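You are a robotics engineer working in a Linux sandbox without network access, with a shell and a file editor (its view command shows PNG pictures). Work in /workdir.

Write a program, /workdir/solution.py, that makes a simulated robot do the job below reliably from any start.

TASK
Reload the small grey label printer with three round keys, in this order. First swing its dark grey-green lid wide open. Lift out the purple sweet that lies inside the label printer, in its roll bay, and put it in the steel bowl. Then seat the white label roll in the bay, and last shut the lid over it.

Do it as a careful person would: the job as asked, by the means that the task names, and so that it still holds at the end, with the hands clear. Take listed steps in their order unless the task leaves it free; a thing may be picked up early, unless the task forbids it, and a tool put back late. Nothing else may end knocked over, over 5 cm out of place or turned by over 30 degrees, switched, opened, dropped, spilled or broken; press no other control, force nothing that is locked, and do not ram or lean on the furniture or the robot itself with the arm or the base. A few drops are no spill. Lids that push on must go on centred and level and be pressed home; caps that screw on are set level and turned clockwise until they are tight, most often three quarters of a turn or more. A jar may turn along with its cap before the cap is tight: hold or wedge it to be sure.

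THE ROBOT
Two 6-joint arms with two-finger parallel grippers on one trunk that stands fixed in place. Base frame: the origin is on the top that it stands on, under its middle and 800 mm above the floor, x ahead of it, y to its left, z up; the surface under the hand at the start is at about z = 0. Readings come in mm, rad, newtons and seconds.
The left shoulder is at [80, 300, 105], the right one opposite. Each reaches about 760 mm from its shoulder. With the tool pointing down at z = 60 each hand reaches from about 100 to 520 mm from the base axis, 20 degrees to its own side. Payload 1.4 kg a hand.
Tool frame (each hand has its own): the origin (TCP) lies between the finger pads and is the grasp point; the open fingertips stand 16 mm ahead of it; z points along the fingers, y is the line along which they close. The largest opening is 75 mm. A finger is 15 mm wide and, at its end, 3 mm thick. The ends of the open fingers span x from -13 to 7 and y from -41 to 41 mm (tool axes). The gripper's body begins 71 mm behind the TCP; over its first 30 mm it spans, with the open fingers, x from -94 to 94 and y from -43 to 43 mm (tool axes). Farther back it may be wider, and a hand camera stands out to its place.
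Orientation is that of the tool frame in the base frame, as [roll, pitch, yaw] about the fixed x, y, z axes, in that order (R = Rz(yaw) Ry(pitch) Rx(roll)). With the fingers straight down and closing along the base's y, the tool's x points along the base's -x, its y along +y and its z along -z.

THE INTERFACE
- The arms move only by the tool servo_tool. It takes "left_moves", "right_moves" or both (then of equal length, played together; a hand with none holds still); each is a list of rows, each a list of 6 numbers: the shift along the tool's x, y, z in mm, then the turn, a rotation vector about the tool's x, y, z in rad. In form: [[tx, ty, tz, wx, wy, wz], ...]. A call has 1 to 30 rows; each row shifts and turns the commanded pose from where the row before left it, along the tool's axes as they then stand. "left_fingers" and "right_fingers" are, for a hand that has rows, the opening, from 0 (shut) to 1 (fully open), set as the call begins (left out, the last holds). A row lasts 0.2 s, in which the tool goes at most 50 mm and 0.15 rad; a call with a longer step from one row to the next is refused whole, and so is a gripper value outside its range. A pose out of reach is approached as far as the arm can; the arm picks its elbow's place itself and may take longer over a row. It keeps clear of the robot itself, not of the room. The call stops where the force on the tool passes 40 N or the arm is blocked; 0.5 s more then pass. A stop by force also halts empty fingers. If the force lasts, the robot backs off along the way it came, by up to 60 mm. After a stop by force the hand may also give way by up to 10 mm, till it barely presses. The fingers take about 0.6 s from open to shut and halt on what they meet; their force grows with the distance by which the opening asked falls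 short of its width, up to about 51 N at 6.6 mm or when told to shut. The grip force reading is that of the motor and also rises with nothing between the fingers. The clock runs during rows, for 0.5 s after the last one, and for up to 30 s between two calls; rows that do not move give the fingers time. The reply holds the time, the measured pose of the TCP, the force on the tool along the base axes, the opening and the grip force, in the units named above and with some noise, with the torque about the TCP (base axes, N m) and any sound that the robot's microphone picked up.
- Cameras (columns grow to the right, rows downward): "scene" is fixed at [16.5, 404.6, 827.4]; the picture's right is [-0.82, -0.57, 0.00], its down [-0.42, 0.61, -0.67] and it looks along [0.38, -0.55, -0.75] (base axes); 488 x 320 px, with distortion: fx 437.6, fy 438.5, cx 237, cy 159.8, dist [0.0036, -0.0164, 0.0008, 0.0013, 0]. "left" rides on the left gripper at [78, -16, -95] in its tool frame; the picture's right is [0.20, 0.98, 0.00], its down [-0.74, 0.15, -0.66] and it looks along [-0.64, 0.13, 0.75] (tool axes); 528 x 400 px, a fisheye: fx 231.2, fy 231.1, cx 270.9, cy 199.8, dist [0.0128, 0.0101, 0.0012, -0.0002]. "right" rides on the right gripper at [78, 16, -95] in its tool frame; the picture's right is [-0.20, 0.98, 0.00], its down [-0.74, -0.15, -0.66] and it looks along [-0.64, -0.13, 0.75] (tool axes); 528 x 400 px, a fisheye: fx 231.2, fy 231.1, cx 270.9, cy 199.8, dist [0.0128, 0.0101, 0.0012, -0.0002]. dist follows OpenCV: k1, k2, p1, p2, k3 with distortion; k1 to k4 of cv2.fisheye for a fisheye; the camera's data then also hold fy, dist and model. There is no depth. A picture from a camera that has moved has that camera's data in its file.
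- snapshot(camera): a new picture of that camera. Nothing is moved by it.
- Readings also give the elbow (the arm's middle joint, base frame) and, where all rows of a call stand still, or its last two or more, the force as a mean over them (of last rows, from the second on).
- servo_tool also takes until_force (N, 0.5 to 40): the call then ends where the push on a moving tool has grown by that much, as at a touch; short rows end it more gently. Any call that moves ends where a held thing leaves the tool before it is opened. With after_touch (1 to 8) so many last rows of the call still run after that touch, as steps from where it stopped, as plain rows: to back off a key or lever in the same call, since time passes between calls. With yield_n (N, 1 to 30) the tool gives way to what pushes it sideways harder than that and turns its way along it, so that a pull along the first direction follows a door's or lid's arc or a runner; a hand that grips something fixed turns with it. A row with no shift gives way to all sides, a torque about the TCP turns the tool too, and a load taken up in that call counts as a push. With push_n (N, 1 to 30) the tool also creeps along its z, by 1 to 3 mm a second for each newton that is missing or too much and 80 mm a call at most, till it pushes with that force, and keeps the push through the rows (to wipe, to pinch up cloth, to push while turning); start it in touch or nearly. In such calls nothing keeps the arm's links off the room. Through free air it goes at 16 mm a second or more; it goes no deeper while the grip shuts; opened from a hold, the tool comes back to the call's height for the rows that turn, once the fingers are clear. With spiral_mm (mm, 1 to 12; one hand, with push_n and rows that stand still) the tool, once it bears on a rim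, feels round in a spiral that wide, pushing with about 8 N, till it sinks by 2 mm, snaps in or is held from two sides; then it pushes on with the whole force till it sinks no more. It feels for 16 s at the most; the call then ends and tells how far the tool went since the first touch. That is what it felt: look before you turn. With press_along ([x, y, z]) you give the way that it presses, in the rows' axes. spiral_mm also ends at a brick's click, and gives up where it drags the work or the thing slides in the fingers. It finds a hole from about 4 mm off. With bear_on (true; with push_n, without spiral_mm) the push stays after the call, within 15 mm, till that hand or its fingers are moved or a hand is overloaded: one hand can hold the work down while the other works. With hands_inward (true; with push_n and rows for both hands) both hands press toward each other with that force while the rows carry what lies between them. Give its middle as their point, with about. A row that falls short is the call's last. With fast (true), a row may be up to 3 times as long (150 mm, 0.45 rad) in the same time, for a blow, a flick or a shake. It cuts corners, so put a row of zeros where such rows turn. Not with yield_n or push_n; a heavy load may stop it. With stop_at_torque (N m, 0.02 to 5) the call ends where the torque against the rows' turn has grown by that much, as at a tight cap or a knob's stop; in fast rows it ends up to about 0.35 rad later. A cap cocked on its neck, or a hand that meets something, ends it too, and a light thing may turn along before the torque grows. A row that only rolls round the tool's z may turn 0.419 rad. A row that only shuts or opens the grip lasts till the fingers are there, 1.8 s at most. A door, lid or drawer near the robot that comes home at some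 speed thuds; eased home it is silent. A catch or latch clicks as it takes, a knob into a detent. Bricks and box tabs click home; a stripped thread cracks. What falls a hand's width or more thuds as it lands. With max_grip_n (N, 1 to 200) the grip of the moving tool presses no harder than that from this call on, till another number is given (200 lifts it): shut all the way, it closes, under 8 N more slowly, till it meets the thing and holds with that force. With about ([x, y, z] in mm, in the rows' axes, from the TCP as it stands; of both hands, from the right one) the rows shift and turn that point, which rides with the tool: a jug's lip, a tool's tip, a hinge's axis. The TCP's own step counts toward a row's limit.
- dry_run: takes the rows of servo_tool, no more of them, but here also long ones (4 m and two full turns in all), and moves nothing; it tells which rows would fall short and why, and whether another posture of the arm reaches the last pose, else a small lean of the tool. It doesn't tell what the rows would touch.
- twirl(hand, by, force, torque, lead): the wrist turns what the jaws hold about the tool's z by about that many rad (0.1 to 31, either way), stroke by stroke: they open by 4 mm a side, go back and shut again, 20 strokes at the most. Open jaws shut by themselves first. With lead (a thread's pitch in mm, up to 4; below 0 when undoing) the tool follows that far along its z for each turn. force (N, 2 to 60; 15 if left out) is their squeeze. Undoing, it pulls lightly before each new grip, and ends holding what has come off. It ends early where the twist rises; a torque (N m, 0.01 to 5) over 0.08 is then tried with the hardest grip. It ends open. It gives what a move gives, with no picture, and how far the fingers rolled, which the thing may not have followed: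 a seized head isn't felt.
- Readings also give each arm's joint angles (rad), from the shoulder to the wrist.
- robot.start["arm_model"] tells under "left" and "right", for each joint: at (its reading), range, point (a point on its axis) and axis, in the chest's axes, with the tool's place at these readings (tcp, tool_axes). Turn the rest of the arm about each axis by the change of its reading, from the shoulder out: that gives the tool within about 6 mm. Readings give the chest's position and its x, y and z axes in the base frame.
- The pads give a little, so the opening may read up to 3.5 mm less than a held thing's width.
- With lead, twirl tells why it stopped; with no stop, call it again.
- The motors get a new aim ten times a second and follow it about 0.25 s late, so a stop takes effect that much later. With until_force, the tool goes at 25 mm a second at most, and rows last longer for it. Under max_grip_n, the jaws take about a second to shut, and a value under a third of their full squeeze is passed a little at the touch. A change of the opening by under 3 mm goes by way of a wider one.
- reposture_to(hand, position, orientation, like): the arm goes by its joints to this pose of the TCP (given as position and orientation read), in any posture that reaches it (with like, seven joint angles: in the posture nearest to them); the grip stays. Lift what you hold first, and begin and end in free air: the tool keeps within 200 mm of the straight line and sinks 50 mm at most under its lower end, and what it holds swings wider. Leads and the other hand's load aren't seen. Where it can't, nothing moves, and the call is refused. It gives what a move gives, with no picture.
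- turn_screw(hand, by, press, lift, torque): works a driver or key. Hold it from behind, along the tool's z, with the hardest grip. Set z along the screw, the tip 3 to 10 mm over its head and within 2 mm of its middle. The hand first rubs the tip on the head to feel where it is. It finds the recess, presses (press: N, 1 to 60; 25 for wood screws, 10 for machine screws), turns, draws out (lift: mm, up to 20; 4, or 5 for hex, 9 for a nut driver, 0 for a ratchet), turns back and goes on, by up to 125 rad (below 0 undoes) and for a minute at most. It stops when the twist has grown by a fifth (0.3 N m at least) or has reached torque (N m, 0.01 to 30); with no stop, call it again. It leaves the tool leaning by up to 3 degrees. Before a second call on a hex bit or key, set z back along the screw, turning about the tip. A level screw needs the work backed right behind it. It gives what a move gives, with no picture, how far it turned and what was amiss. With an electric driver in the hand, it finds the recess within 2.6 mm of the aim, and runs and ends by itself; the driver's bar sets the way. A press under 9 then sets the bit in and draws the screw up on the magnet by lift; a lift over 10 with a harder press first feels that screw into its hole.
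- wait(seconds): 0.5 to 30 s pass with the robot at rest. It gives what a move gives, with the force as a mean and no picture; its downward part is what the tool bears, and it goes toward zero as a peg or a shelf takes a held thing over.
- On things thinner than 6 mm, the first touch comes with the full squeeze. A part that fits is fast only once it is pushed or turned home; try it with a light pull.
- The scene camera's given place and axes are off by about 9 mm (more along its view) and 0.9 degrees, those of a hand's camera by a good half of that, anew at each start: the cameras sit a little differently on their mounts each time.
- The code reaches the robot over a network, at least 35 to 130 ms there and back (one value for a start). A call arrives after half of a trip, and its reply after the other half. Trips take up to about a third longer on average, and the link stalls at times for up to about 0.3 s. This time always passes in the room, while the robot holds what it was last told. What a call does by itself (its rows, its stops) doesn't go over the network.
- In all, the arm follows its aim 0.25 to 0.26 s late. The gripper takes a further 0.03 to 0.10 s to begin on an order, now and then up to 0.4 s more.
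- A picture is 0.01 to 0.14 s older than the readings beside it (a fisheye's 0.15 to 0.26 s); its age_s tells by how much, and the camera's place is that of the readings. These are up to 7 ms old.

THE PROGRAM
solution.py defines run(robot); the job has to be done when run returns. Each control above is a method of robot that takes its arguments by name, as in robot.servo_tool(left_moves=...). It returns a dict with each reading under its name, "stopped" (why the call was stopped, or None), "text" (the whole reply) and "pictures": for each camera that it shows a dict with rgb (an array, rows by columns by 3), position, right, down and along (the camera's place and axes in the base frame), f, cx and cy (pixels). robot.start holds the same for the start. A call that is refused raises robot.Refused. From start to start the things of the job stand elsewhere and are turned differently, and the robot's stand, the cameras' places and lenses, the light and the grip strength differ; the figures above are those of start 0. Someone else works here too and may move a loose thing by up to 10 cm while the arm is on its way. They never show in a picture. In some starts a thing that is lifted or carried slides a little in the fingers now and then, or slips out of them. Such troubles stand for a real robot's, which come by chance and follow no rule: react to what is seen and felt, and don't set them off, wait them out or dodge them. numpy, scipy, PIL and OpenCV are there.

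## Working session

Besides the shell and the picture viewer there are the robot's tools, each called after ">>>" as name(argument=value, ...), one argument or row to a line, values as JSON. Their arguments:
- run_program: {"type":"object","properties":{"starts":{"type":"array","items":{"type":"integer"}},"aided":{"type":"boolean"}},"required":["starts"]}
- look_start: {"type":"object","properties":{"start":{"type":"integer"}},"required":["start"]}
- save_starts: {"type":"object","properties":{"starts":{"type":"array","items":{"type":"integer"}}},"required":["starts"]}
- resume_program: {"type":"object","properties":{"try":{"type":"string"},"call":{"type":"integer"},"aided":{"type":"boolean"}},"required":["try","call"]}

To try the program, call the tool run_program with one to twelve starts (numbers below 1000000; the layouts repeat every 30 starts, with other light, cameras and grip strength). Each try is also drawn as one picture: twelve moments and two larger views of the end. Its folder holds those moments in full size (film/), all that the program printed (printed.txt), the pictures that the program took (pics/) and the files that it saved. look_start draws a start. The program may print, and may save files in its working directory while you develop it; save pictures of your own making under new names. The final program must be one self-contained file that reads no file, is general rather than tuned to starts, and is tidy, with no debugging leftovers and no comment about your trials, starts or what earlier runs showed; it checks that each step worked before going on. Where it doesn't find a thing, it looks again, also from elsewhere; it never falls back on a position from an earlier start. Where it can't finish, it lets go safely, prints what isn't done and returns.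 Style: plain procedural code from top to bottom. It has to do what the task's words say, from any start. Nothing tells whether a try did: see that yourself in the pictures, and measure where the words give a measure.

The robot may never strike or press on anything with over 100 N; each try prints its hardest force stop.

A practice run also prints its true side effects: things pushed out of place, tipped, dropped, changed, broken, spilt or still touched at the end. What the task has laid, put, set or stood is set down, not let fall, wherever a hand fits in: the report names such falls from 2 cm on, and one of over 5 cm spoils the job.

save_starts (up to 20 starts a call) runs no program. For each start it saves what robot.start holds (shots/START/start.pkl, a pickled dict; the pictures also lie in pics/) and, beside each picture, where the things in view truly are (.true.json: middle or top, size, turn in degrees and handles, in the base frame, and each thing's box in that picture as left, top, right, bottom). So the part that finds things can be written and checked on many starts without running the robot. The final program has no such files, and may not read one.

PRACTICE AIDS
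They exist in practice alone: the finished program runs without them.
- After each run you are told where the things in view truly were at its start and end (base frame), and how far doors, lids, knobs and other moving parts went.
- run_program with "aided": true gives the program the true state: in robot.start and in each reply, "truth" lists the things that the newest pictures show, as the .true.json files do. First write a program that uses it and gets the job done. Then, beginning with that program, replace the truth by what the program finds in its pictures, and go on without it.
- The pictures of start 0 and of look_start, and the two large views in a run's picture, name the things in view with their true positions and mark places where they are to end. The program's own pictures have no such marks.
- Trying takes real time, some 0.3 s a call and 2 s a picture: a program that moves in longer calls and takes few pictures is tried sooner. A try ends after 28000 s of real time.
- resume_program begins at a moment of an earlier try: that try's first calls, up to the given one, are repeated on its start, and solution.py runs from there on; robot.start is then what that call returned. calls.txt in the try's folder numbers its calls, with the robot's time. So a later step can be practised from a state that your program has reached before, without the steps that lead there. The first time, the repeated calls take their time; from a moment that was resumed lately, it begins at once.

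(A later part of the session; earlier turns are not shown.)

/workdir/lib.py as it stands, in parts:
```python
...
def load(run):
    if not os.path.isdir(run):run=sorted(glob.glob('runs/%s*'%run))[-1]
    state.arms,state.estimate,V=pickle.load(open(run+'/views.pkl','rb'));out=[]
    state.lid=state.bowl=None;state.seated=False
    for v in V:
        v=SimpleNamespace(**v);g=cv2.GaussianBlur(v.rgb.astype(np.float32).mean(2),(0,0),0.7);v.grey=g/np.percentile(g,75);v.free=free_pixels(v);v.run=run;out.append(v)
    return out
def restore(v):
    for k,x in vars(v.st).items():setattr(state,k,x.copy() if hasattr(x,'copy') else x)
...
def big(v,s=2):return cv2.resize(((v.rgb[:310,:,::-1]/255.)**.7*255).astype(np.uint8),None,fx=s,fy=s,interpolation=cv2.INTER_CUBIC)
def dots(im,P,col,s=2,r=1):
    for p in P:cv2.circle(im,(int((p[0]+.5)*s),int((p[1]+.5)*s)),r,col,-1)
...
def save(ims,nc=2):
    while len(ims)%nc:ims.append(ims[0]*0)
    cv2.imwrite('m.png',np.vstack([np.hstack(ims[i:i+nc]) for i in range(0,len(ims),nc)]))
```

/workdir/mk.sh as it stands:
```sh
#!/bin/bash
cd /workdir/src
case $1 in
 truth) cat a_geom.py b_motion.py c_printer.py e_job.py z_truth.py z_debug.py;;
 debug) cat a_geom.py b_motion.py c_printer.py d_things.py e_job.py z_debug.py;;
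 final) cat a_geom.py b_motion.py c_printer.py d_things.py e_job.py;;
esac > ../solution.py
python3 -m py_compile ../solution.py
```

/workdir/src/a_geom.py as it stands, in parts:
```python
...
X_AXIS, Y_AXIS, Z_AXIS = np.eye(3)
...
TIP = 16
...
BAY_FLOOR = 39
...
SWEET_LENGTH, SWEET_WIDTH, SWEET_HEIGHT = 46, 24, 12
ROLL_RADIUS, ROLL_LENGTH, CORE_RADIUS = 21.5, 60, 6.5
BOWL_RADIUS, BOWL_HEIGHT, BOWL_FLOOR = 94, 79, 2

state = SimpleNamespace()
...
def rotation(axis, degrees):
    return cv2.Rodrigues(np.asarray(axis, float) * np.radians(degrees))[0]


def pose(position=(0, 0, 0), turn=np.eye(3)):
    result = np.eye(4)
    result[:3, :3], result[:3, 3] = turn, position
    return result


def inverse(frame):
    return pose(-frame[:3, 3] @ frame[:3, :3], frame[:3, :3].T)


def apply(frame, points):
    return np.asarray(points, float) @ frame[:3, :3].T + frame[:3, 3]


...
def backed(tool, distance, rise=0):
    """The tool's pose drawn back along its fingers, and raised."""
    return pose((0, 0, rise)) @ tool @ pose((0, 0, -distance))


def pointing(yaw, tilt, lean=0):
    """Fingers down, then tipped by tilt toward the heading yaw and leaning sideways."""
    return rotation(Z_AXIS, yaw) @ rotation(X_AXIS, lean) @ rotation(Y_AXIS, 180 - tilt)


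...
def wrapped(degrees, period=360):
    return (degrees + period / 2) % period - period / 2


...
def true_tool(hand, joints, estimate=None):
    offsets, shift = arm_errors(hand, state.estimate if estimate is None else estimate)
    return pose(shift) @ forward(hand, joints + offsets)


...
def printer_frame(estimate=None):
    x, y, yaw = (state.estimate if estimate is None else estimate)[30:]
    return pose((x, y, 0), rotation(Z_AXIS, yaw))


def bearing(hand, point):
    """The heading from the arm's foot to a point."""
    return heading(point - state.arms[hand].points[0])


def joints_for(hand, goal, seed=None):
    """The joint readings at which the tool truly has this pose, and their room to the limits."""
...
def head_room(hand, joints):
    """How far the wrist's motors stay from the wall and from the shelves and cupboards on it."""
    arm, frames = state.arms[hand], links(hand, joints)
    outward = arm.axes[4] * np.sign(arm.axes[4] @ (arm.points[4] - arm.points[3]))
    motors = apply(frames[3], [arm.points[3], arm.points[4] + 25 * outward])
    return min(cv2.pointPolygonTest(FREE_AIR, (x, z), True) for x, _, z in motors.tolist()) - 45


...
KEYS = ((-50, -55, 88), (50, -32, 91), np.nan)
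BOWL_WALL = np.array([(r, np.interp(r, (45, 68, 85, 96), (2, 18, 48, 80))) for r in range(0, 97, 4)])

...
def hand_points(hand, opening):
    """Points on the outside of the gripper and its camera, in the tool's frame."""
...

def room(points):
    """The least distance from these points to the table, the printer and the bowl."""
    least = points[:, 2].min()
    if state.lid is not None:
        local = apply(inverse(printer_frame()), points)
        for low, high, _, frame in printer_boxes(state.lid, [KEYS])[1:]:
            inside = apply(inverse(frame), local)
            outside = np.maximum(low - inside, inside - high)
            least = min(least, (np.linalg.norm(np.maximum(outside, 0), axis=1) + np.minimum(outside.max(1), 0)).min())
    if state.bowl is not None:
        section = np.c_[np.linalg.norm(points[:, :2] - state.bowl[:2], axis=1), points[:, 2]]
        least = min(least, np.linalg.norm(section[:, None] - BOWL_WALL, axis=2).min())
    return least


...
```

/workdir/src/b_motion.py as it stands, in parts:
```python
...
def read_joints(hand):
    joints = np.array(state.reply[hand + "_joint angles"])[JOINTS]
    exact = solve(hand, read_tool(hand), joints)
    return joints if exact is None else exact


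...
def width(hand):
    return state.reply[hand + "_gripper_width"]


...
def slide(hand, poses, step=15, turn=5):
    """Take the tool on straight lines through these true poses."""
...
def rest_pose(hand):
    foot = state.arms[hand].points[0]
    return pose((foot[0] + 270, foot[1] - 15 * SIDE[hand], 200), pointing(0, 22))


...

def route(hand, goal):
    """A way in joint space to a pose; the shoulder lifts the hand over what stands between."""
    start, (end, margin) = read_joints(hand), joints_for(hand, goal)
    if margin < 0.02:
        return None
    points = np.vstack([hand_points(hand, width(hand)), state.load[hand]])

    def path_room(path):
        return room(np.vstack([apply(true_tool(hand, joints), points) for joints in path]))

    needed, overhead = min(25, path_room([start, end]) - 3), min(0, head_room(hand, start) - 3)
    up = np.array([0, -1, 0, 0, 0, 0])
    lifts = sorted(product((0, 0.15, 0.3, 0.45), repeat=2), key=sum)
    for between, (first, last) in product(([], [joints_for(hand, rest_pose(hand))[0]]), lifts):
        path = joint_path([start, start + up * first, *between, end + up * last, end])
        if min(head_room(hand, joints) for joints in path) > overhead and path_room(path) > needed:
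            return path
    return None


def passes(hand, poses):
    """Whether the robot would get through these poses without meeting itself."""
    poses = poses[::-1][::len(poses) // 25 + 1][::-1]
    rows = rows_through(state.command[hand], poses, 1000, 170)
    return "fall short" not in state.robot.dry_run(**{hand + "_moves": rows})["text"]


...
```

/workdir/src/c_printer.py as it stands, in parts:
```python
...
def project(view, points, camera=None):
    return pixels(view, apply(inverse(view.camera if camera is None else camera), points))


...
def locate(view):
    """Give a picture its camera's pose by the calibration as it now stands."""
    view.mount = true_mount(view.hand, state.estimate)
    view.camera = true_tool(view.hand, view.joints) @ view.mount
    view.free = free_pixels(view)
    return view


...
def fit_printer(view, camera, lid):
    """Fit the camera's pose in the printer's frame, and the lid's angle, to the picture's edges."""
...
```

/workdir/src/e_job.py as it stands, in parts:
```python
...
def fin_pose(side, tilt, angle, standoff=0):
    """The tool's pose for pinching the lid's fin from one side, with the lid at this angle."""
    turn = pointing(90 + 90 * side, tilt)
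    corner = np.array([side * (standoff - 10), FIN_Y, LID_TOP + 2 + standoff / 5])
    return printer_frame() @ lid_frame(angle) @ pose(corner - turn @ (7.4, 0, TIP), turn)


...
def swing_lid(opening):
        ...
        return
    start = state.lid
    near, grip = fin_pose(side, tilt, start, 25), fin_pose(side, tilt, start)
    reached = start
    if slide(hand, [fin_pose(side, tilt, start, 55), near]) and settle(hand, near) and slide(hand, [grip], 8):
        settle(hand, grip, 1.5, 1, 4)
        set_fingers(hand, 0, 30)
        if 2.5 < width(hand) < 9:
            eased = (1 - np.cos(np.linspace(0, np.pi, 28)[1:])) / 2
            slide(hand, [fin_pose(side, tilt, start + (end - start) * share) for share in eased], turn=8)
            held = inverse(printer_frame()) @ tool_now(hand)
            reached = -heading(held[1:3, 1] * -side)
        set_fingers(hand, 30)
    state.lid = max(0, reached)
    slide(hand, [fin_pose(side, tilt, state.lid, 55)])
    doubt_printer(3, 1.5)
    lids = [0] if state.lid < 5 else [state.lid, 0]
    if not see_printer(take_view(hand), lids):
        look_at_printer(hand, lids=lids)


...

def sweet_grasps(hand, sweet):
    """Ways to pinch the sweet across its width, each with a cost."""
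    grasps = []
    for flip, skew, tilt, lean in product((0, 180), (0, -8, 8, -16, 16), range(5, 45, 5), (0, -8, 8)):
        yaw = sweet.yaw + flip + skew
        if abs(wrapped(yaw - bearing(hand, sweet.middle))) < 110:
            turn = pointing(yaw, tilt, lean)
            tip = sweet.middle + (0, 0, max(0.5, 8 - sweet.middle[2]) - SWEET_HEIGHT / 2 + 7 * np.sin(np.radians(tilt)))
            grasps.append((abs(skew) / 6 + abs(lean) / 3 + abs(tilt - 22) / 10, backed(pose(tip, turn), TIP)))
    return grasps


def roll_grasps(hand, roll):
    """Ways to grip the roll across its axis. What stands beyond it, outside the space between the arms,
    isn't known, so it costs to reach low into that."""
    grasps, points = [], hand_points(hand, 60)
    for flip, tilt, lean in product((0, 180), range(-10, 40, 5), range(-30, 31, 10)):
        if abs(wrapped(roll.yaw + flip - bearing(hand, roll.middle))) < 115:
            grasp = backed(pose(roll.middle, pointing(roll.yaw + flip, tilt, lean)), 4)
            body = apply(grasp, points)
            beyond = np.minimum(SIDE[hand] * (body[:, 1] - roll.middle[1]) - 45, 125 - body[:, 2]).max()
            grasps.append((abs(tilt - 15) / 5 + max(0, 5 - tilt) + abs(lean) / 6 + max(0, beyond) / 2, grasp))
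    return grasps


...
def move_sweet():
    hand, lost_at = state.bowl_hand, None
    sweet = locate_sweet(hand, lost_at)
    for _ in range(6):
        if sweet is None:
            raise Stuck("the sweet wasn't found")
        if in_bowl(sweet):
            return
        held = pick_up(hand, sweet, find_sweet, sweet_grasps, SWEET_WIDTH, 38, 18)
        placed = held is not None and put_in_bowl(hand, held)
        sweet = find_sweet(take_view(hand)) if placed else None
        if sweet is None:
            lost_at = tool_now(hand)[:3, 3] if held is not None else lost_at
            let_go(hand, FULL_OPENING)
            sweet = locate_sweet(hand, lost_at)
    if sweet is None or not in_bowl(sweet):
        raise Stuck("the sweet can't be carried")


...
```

View /workdir/runs/010_start0/film.png

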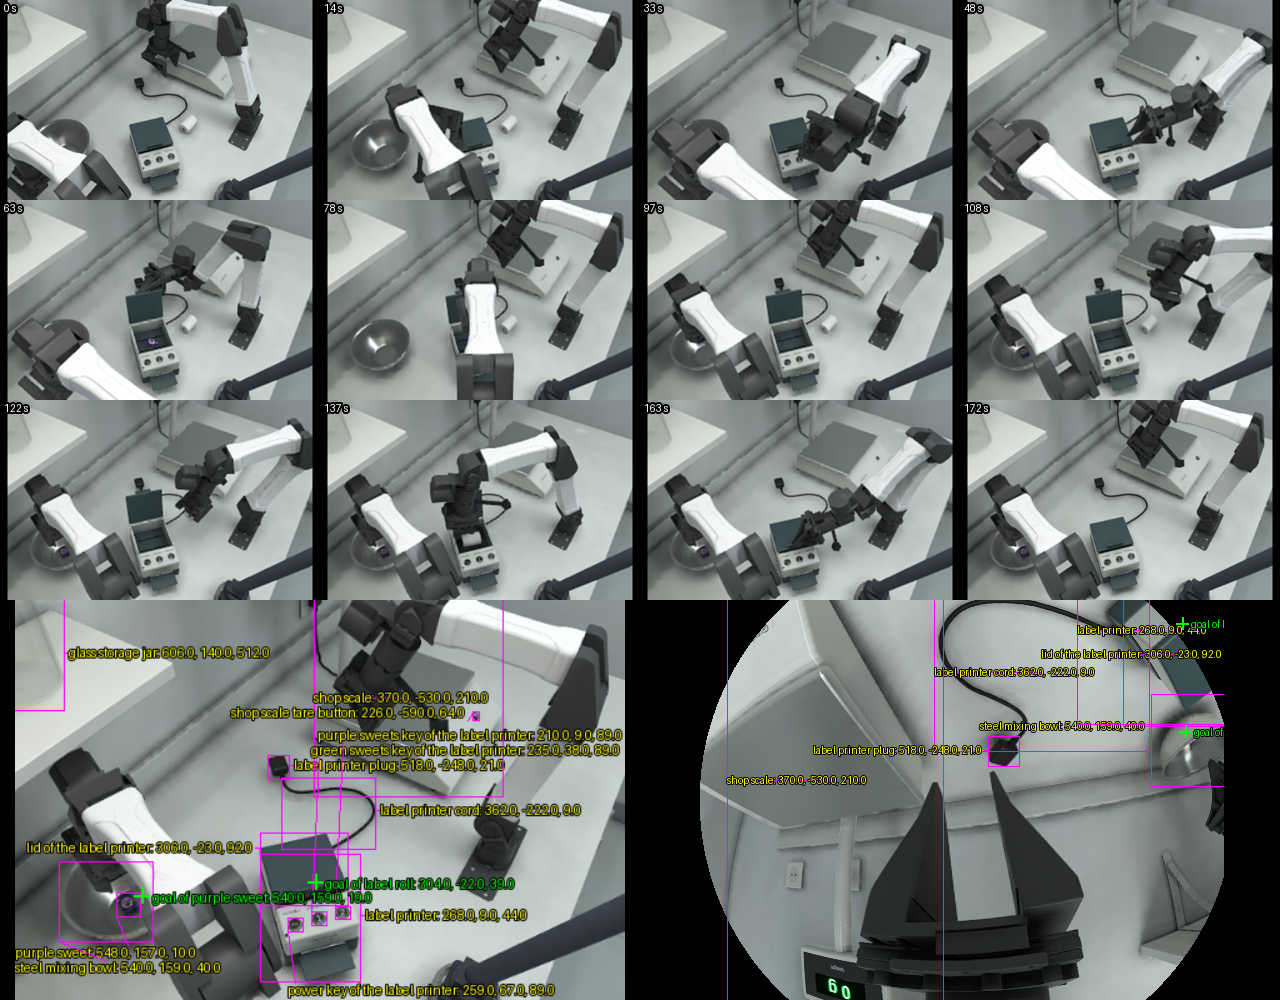

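```bash
cd /workdir && cat > t5.py <<'E'
exec(open('lib.py').read())
V=load('010_start0');[locate(v) for v in V]
save([big(V[i],1.4) for i in (11,12,13,14,15,16,17,18)])
E
python3 t5.py
```

```text
(no output)
```

View /workdir/m.png

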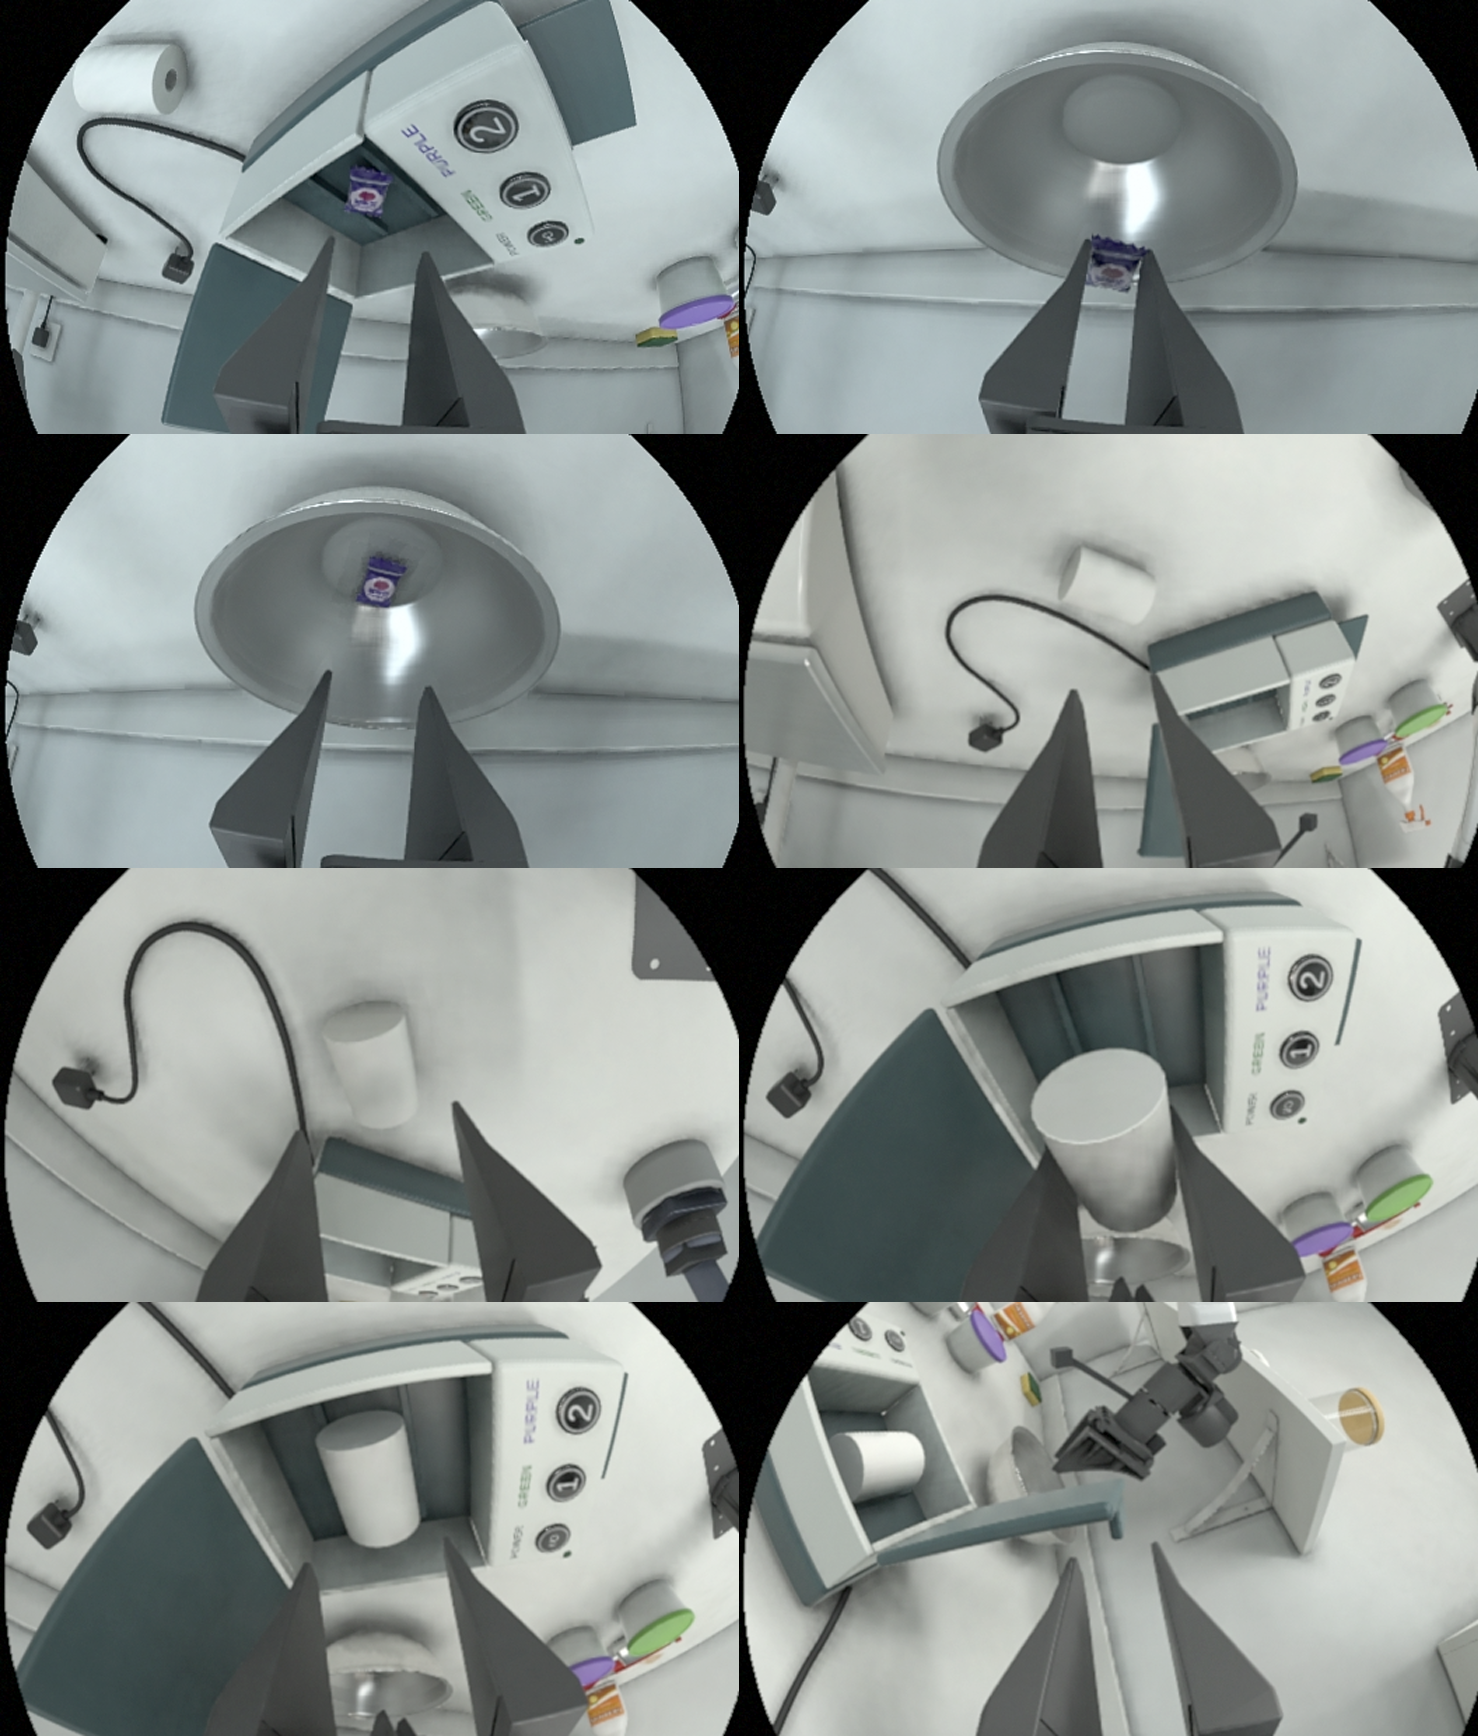

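```bash
cd /workdir && cat > t5.py <<'E'
exec(open('lib.py').read())
V=load('010_start0');ims=[]
for i in (9,10,11,16):
    v=V[i];restore(v);locate(v);state.seated=False;c=inverse(printer_frame())@v.camera;f=fit_printer(v,c,102.5);v.camera=f.camera
    m=project(v,[0,50,43]).astype(int);x0,y0=max(0,m[0]-60),max(0,m[1]-50);s=6
    im=cv2.resize(((v.rgb[y0:y0+100,x0:x0+120,::-1]/255.)**.5*255).astype(np.uint8),None,fx=s,fy=s,interpolation=cv2.INTER_CUBIC)
    for z,col in((39,(0,255,255)),(43,(0,255,0)),(47,(0,0,255))):
        dots(im,project(v,[(u,y,z) for u in np.arange(-45,46,9) for y in(31,69)])-(x0,y0),col,s,2)
    ims.append(im)
save(ims)
E
python3 t5.py
```

```text
(no output)
```

View /workdir/m.png

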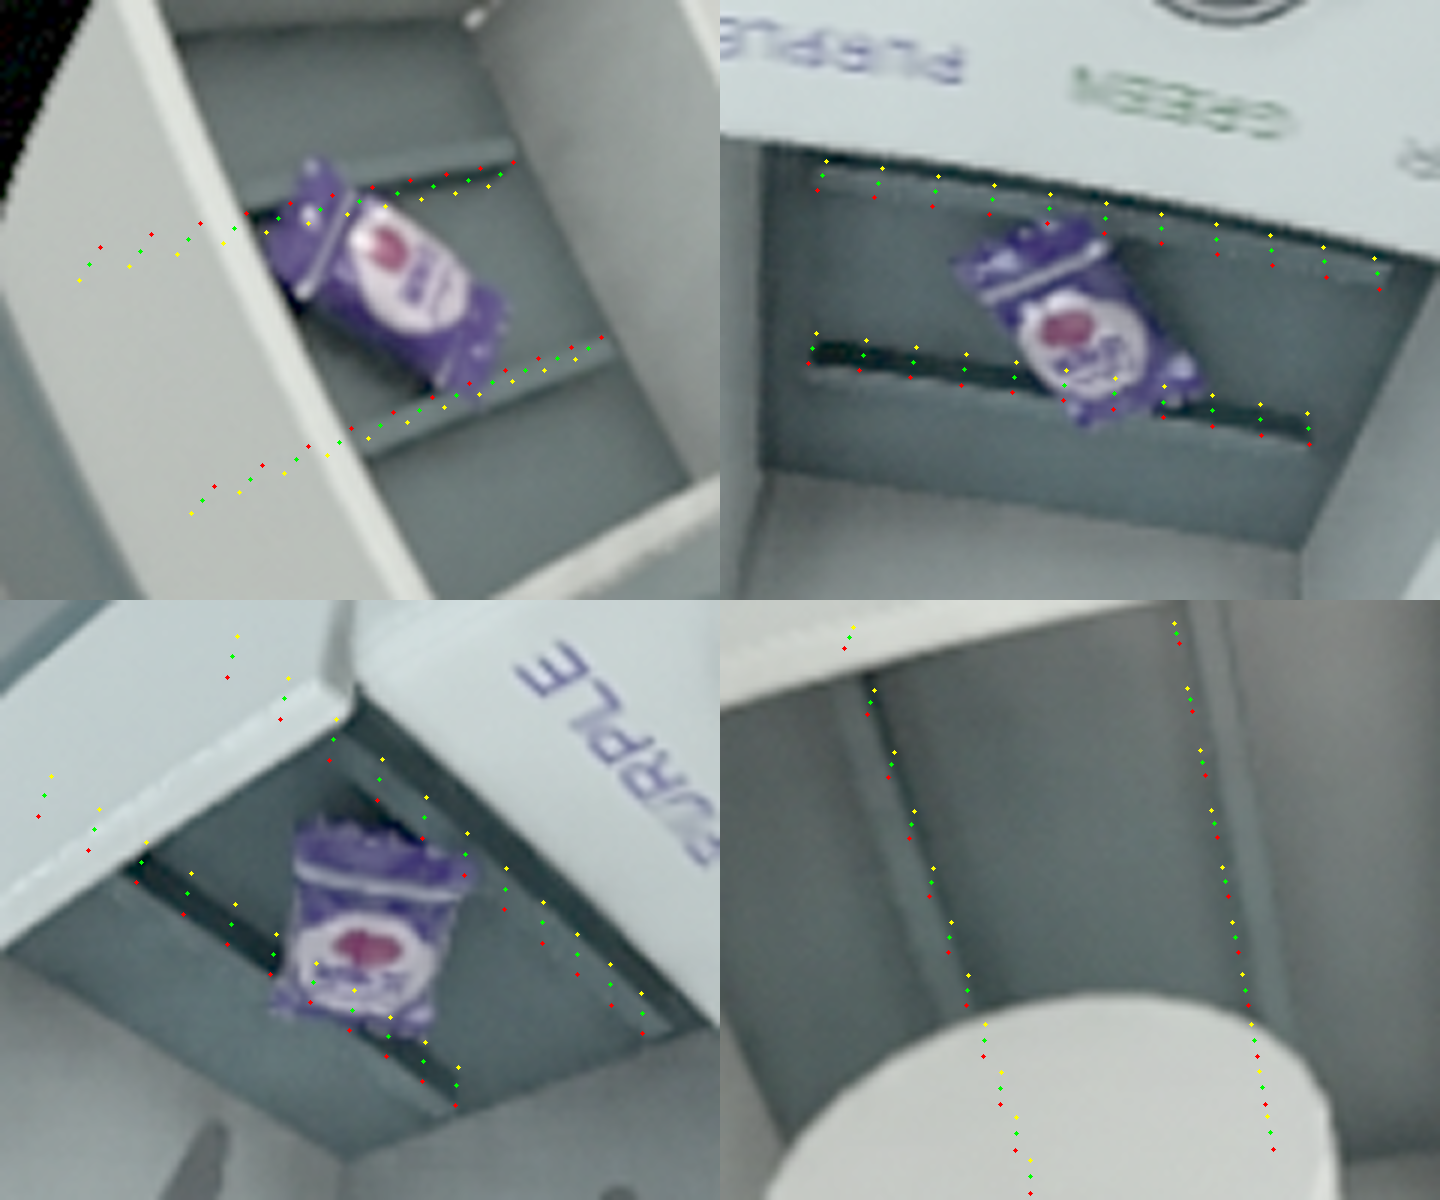

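```bash
cd /workdir && cat > ed.py <<'E'
def sub(f,a,b,n=1):
    s=open('/workdir/src/'+f).read();assert a in s,(f,a);open('/workdir/src/'+f,'w').write(s.replace(a,b) if n==0 else s.replace(a,b,n))
def between(f,a,b,new):
    s=open('/workdir/src/'+f).read();i=s.index(a);j=s.index(b,i) if b else len(s);open('/workdir/src/'+f,'w').write(s[:i]+new+s[j:])
E
python3 - <<'E'
exec(open('/workdir/ed.py').read())
sub('a_geom.py','94, 79, 2','94, 79, 4')
sub('a_geom.py','''BOWL_WALL =''','''RIBS = [((-46, y, BAY_FLOOR), (46, y + 4, 47)) for y in (27, 69)]
BOWL_WALL =''')
sub('a_geom.py','''def room(points):''','''def box_room(points, low, high):
    outside = np.maximum(low - points, points - high)
    return (np.linalg.norm(np.maximum(outside, 0), axis=1) + np.minimum(outside.max(1), 0)).min()


def room(points):''')
sub('a_geom.py','''            inside = apply(inverse(frame), local)
            outside = np.maximum(low - inside, inside - high)
            least = min(least, (np.linalg.norm(np.maximum(outside, 0), axis=1) + np.minimum(outside.max(1), 0)).min())
''','''            least = min(least, box_room(apply(inverse(frame), local), low, high))
''')
between('b_motion.py','def route(hand, goal):','def passes','''def detours(hand, joints):
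    """Postures near this one: as it is, lifted by the shoulder, and drawn in toward the arm's foot."""
    lifted = [joints - (0, lift, 0, 0, 0, 0) for lift in (0, 0.15, 0.3, 0.45)]
    tool = true_tool(hand, joints)
    inward = rotation(Z_AXIS, bearing(hand, tool[:3, 3])) @ (-1, 0, 0.15)
    drawn = [joints_for(hand, pose(inward * distance) @ tool, joints) for distance in (80, 160)]
    return lifted + [posture for posture, margin in drawn if margin > 0.02]


def route(hand, goal):
    """The shortest of some ways in joint space that keeps the hand and its load clear of things."""
    start, (end, margin) = read_joints(hand), joints_for(hand, goal)
    if margin < 0.02 or head_room(hand, end) < 0:
        return None
    points = np.vstack([hand_points(hand, width(hand)), state.load[hand]])

    def posture_room(joints):
        return room(apply(true_tool(hand, joints), points))

    needed = min(25, posture_room(start) - 3, posture_room(end) - 3)
    overhead = min(0, head_room(hand, start) - 3)
    rest = joints_for(hand, rest_pose(hand))[0]
    corners = [[start, first, *between, last, end]
               for first, between, last in product(detours(hand, start), ([], [rest]), detours(hand, end))]
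    for path in sorted(map(joint_path, corners), key=len):
        if all(head_room(hand, joints) > overhead and posture_room(joints) > needed for joints in path):
            return path
    return None


''')
between('e_job.py','def sweet_grasps','def roll_grasps','''def sweet_grasps(hand, sweet):
    """Ways to pinch the sweet across its width, each with a cost; the fingertips keep off the ribs."""
    grasps = []
    tips = [(x, side * (SWEET_OPENING / 2 + 2), TIP) for x in (-7, 0, 7) for side in (-1, 1)]
    for flip, skew, ahead, tilt, lean in product((0, 180), (0, -7, 7, -14, 14), (0, 3), range(5, 45, 5), (0, -8, 8)):
        yaw = sweet.yaw + flip + skew
        if abs(wrapped(yaw - bearing(hand, sweet.middle))) < 110:
            tip = sweet.middle + rotation(Z_AXIS, yaw)[:, 0] * ahead
            tip[2] = max(2, tip[2] - 6.5) + 7 * np.sin(np.radians(tilt))
            grasp = backed(pose(tip, pointing(yaw, tilt, lean)), TIP)
            to_ribs = min(box_room(apply(inverse(printer_frame()) @ grasp, tips), *rib) for rib in RIBS)
            cost = abs(skew) / 5 + ahead / 5 + abs(lean) / 3 + abs(tilt - 22) / 10 + 2 * max(0, 4 - to_ribs)
            grasps.append((cost, grasp))
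    return grasps


''')
sub('e_job.py','SWEET_WIDTH, 38, 18','SWEET_WIDTH, SWEET_OPENING, 18')
sub('a_geom.py','ROLL_RADIUS, ROLL_LENGTH,','SWEET_OPENING = 35\nROLL_RADIUS, ROLL_LENGTH,')
sub('e_job.py','lean)), 4)','lean)), 6.5)')
sub('e_job.py','''            eased = (1 - np.cos(np.linspace(0, np.pi, 28)[1:])) / 2
            slide(hand, [fin_pose(side, tilt, start + (end - start) * share) for share in eased], turn=8)
''','''            eased = (1 - np.cos(np.linspace(0, np.pi, 28)[1:])) / 2
            arcs = [start + (end - start) * eased] if opening else [start + (9 - start) * eased, np.linspace(9, 0.5, 24)]
            for arc in arcs:
                slide(hand, [fin_pose(side, tilt, angle) for angle in arc], turn=8)
''')
E
./mk.sh truth
```

```text
(no output)
```

>>> run_program(
  starts=[16,20,11,6],
  aided=true,
)

```text
start 16: the program ran to its end; ended at 116 s after 68 calls; force stops 0; side effects: none; picture: runs/011_start16/film.png
truly, at the start (base frame, mm): lid of the label printer middle [306.0, -122.0, 92.0], turned to -0.0 degrees (shut 0.0, open 105.0); steel mixing bowl middle [529.0, 100.0, 40.0], turned -98.0 degrees; label roll middle [215.0, -354.0, 21.0], turned 28.0 degrees; roll bay of the label printer top [305.0, -121.0, 39.0], turned -130.0 degrees; purple tub lid middle [370.0, 330.0, 64.0], turned -90.0 degrees; tub with the purple lid middle [370.0, 330.0, 33.0], turned -90.0 degrees; label printer cord middle [363.0, -321.0, 9.0]; label printer plug middle [518.0, -348.0, 21.0], turned -129.0 degrees; green tub lid middle [230.0, 330.0, 64.0], turned -90.0 degrees; tub with the green lid middle [230.0, 330.0, 33.0], turned -90.0 degrees; sweet scoop middle [300.0, 465.0, 21.0], turned 2.0 degrees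; label printer middle [267.0, -89.0, 44.0], turned -130.0 degrees; purple sweets key of the label printer middle [210.0, -91.0, 89.0], slid to -0.0 (shut 0.0, open 2.0); green sweets key of the label printer middle [234.0, -61.0, 89.0], slid to -0.0 (shut 0.0, open 2.0); power key of the label printer middle [258.0, -32.0, 89.0], slid to -0.0 (shut 0.0, open 2.0); tongs middle [326.0, 590.0, 15.0], turned 0.0 degrees
truly, at the end (base frame, mm): lid of the label printer middle [306.0, -122.0, 92.0], turned to -0.0 degrees (shut 0.0, open 105.0); steel mixing bowl middle [529.0, 100.0, 40.0], turned -98.0 degrees; label roll middle [215.0, -354.0, 21.0], turned 28.0 degrees; roll bay of the label printer top [305.0, -121.0, 39.0], turned -130.0 degrees; purple tub lid middle [370.0, 330.0, 64.0], turned -90.0 degrees; green tub lid middle [230.0, 330.0, 64.0], turned -90.0 degrees; tub with the purple lid middle [370.0, 330.0, 33.0], turned -90.0 degrees; label printer cord middle [363.0, -321.0, 9.0]; tub with the green lid middle [230.0, 330.0, 33.0], turned -90.0 degrees; purple sweets key of the label printer middle [210.0, -91.0, 89.0], slid to -0.0 (shut 0.0, open 2.0); label printer middle [267.0, -89.0, 44.0], turned -130.0 degrees; label printer plug middle [518.0, -348.0, 21.0], turned -129.0 degrees; sweet scoop middle [300.0, 465.0, 21.0], turned 2.0 degrees; green sweets key of the label printer middle [234.0, -61.0, 89.0], slid to -0.0 (shut 0.0, open 2.0); power key of the label printer middle [258.0, -32.0, 89.0], slid to -0.0 (shut 0.0, open 2.0); ink pad middle [606.0, 375.0, 438.0], turned -90.0 degrees
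truly, parts that move: lid of the label printer turns from 0 (shut) to 105 (open) degrees: -0 at the start, -0 to -0 on the way, -0 at the end; purple sweets key of the label printer slides from 0 (shut) to 2 (open) mm: -0 at the start, -0 to -0 on the way, -0 at the end; green sweets key of the label printer slides from 0 (shut) to 2 (open) mm: -0 at the start, -0 to -0 on the way, -0 at the end; power key of the label printer slides from 0 (shut) to 2 (open) mm: -0 at the start, -0 to -0 on the way, -0 at the end; shop scale tare button slides from 0 (shut) to 2 (open) mm: -0 at the start, -0 to -0 on the way, -0 at the end
Stopped: the lid doesn't stay open. Not done: open the lid; put the sweet in the bowl; seat the roll; shut the lid.

start 20: the program ran to its end; ended at 199 s after 121 calls; force stops 0; side effects: none; picture: runs/011_start20/film.png
truly, at the start (base frame, mm): lid of the label printer middle [306.0, -22.0, 92.0], turned to -0.0 degrees (shut 0.0, open 105.0); steel mixing bowl middle [440.0, 200.0, 40.0], turned -90.0 degrees; label roll middle [229.0, -319.0, 21.0], turned 102.0 degrees; label printer cord middle [363.0, -221.0, 9.0]; purple tub lid middle [370.0, 430.0, 64.0], turned -90.0 degrees; label printer plug middle [518.0, -248.0, 21.0], turned -129.0 degrees; tub with the purple lid middle [370.0, 430.0, 33.0], turned -90.0 degrees; green tub lid middle [230.0, 430.0, 64.0], turned -90.0 degrees; shop scale middle [370.0, -530.0, 210.0], turned -90.0 degrees; tub with the green lid middle [230.0, 430.0, 33.0], turned -90.0 degrees; power key of the label printer middle [258.0, 68.0, 89.0], slid to -0.0 (shut 0.0, open 2.0); green sweets key of the label printer middle [234.0, 39.0, 89.0], slid to -0.0 (shut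 0.0, open 2.0); sweet scoop middle [300.0, 565.0, 21.0], turned 2.0 degrees; label printer middle [267.0, 11.0, 44.0], turned -130.0 degrees; purple sweets key of the label printer middle [210.0, 9.0, 89.0], slid to -0.0 (shut 0.0, open 2.0); tongs middle [326.0, 690.0, 15.0], turned 0.0 degrees
truly, at the end (base frame, mm): lid of the label printer middle [306.0, -22.0, 92.0], turned to -0.0 degrees (shut 0.0, open 105.0); purple sweet middle [440.0, 199.0, 10.0], turned -107.0 degrees; steel mixing bowl middle [440.0, 200.0, 40.0], turned -90.0 degrees; roll bay of the label printer top [305.0, -20.0, 39.0], turned -130.0 degrees; purple tub lid middle [370.0, 430.0, 64.0], turned -90.0 degrees; label printer cord middle [363.0, -221.0, 9.0]; green tub lid middle [230.0, 430.0, 64.0], turned -90.0 degrees; tub with the purple lid middle [370.0, 430.0, 33.0], turned -90.0 degrees; tub with the green lid middle [230.0, 430.0, 33.0], turned -90.0 degrees; power key of the label printer middle [259.0, 68.0, 89.0], slid to -0.0 (shut 0.0, open 2.0); label printer plug middle [518.0, -248.0, 21.0], turned -129.0 degrees; shop scale middle [370.0, -530.0, 210.0], turned -90.0 degrees; green sweets key of the label printer middle [234.0, 39.0, 89.0], slid to -0.0 (shut 0.0, open 2.0); purple sweets key of the label printer middle [210.0, 9.0, 89.0], slid to -0.0 (shut 0.0, open 2.0); label printer middle [268.0, 11.0, 44.0], turned -130.0 degrees; sweet scoop middle [300.0, 565.0, 21.0], turned 2.0 degrees
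truly, parts that move: lid of the label printer turns from 0 (shut) to 105 (open) degrees: -0 at the start, -0 to 103.3 on the way, -0 at the end; power key of the label printer slides from 0 (shut) to 2 (open) mm: -0 at the start, -0 to -0 on the way, -0 at the end; green sweets key of the label printer slides from 0 (shut) to 2 (open) mm: -0 at the start, -0 to -0 on the way, -0 at the end; purple sweets key of the label printer slides from 0 (shut) to 2 (open) mm: -0 at the start, -0 to -0 on the way, -0 at the end; shop scale tare button slides from 0 (shut) to 2 (open) mm: -0 at the start, -0 to -0 on the way, -0 at the end
Done: the sweet is in the bowl, the roll is seated and the lid is shut.

start 11: the program ran to its end; ended at 192 s after 128 calls; force stops 0; side effects: none; picture: runs/011_start11/film.png
truly, at the start (base frame, mm): lid of the label printer middle [306.0, -22.0, 92.0], turned to -0.0 degrees (shut 0.0, open 105.0); steel mixing bowl middle [578.0, 203.0, 40.0], turned -149.0 degrees; label roll middle [136.0, -190.0, 21.0], turned -64.0 degrees; label printer cord middle [363.0, -221.0, 9.0]; purple tub lid middle [370.0, 430.0, 64.0], turned -90.0 degrees; label printer plug middle [518.0, -248.0, 21.0], turned -129.0 degrees; tub with the purple lid middle [370.0, 430.0, 33.0], turned -90.0 degrees; green tub lid middle [230.0, 430.0, 64.0], turned -90.0 degrees; tub with the green lid middle [230.0, 430.0, 33.0], turned -90.0 degrees; shop scale middle [370.0, -530.0, 210.0], turned -90.0 degrees; power key of the label printer middle [258.0, 68.0, 89.0], slid to -0.0 (shut 0.0, open 2.0); green sweets key of the label printer middle [234.0, 39.0, 89.0], slid to -0.0 (shut 0.0, open 2.0); sweet scoop middle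 [300.0, 565.0, 21.0], turned 2.0 degrees; label printer middle [267.0, 11.0, 44.0], turned -130.0 degrees; purple sweets key of the label printer middle [210.0, 9.0, 89.0], slid to -0.0 (shut 0.0, open 2.0); tongs middle [326.0, 690.0, 15.0], turned 0.0 degrees
truly, at the end (base frame, mm): lid of the label printer middle [306.0, -22.0, 92.0], turned to -0.0 degrees (shut 0.0, open 105.0); purple sweet middle [583.0, 205.0, 10.0], turned -110.0 degrees; steel mixing bowl middle [578.0, 203.0, 40.0], turned -149.0 degrees; roll bay of the label printer top [305.0, -20.0, 39.0], turned -130.0 degrees; label printer cord middle [362.0, -221.0, 9.0]; purple tub lid middle [370.0, 430.0, 64.0], turned -90.0 degrees; green tub lid middle [230.0, 430.0, 64.0], turned -90.0 degrees; tub with the purple lid middle [370.0, 430.0, 33.0], turned -90.0 degrees; tub with the green lid middle [230.0, 430.0, 33.0], turned -90.0 degrees; label printer plug middle [518.0, -248.0, 21.0], turned -129.0 degrees; power key of the label printer middle [259.0, 68.0, 89.0], slid to -0.0 (shut 0.0, open 2.0); shop scale middle [370.0, -530.0, 210.0], turned -90.0 degrees; green sweets key of the label printer middle [234.0, 39.0, 89.0], slid to -0.0 (shut 0.0, open 2.0); purple sweets key of the label printer middle [210.0, 10.0, 89.0], slid to -0.0 (shut 0.0, open 2.0); label printer middle [268.0, 11.0, 44.0], turned -130.0 degrees; sweet scoop middle [300.0, 565.0, 21.0], turned 2.0 degrees
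truly, parts that move: lid of the label printer turns from 0 (shut) to 105 (open) degrees: -0 at the start, -0 to 103.1 on the way, -0 at the end; power key of the label printer slides from 0 (shut) to 2 (open) mm: -0 at the start, -0 to -0 on the way, -0 at the end; green sweets key of the label printer slides from 0 (shut) to 2 (open) mm: -0 at the start, -0 to -0 on the way, -0 at the end; purple sweets key of the label printer slides from 0 (shut) to 2 (open) mm: -0 at the start, -0 to -0 on the way, -0 at the end; shop scale tare button slides from 0 (shut) to 2 (open) mm: -0 at the start, -0 to -0 on the way, -0 at the end
Done: the sweet is in the bowl, the roll is seated and the lid is shut.

start 6: the program ran to its end; ended at 183 s after 110 calls; force stops 0; side effects: none; picture: runs/011_start6/film.png
truly, at the start (base frame, mm): lid of the label printer middle [306.0, 28.0, 92.0], turned to -0.0 degrees (shut 0.0, open 105.0); steel mixing bowl middle [583.0, 284.0, 40.0], turned -69.0 degrees; label roll middle [227.0, -110.0, 21.0], turned 142.0 degrees; label printer cord middle [363.0, -171.0, 9.0]; label printer plug middle [518.0, -198.0, 21.0], turned -129.0 degrees; shop scale middle [370.0, -480.0, 210.0], turned -90.0 degrees; purple tub lid middle [370.0, 480.0, 64.0], turned -90.0 degrees; tub with the purple lid middle [370.0, 480.0, 33.0], turned -90.0 degrees; power key of the label printer middle [258.0, 118.0, 89.0], slid to -0.0 (shut 0.0, open 2.0); green tub lid middle [230.0, 480.0, 64.0], turned -90.0 degrees; tub with the green lid middle [230.0, 480.0, 33.0], turned -90.0 degrees; green sweets key of the label printer middle [234.0, 89.0, 89.0], slid to -0.0 (shut 0.0, open 2.0); label printer middle [267.0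, 61.0, 44.0], turned -130.0 degrees; purple sweets key of the label printer middle [210.0, 59.0, 89.0], slid to -0.0 (shut 0.0, open 2.0); sweet scoop middle [300.0, 615.0, 21.0], turned 2.0 degrees; glass storage jar middle [606.0, 190.0, 512.0], turned -90.0 degrees
truly, at the end (base frame, mm): lid of the label printer middle [306.0, 28.0, 92.0], turned to -0.0 degrees (shut 0.0, open 105.0); purple sweet middle [586.0, 286.0, 10.0], turned -92.0 degrees; steel mixing bowl middle [583.0, 284.0, 40.0], turned -69.0 degrees; roll bay of the label printer top [305.0, 29.0, 39.0], turned -130.0 degrees; power key of the label printer middle [259.0, 118.0, 89.0], slid to -0.0 (shut 0.0, open 2.0); label printer cord middle [363.0, -171.0, 9.0]; shop scale middle [370.0, -480.0, 210.0], turned -90.0 degrees; purple tub lid middle [370.0, 480.0, 64.0], turned -90.0 degrees; green sweets key of the label printer middle [234.0, 88.0, 89.0], slid to -0.0 (shut 0.0, open 2.0); green tub lid middle [230.0, 480.0, 64.0], turned -90.0 degrees; tub with the purple lid middle [370.0, 480.0, 33.0], turned -90.0 degrees; label printer plug middle [518.0, -198.0, 21.0], turned -129.0 degrees; purple sweets key of the label printer middle [210.0, 59.0, 89.0], slid to -0.0 (shut 0.0, open 2.0); tub with the green lid middle [230.0, 480.0, 33.0], turned -90.0 degrees; label printer middle [267.0, 60.0, 44.0], turned -130.0 degrees; shop scale tare button middle [226.0, -540.0, 64.0], slid to -0.0 (shut 0.0, open 2.0)
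truly, parts that move: lid of the label printer turns from 0 (shut) to 105 (open) degrees: -0 at the start, -0 to 103.4 on the way, -0 at the end; power key of the label printer slides from 0 (shut) to 2 (open) mm: -0 at the start, -0 to -0 on the way, -0 at the end; green sweets key of the label printer slides from 0 (shut) to 2 (open) mm: -0 at the start, -0 to -0 on the way, -0 at the end; purple sweets key of the label printer slides from 0 (shut) to 2 (open) mm: -0 at the start, -0 to -0 on the way, -0 at the end; shop scale tare button slides from 0 (shut) to 2 (open) mm: -0 at the start, -0 to -0 on the way, -0 at the end
Done: the sweet is in the bowl, the roll is seated and the lid is shut.
```

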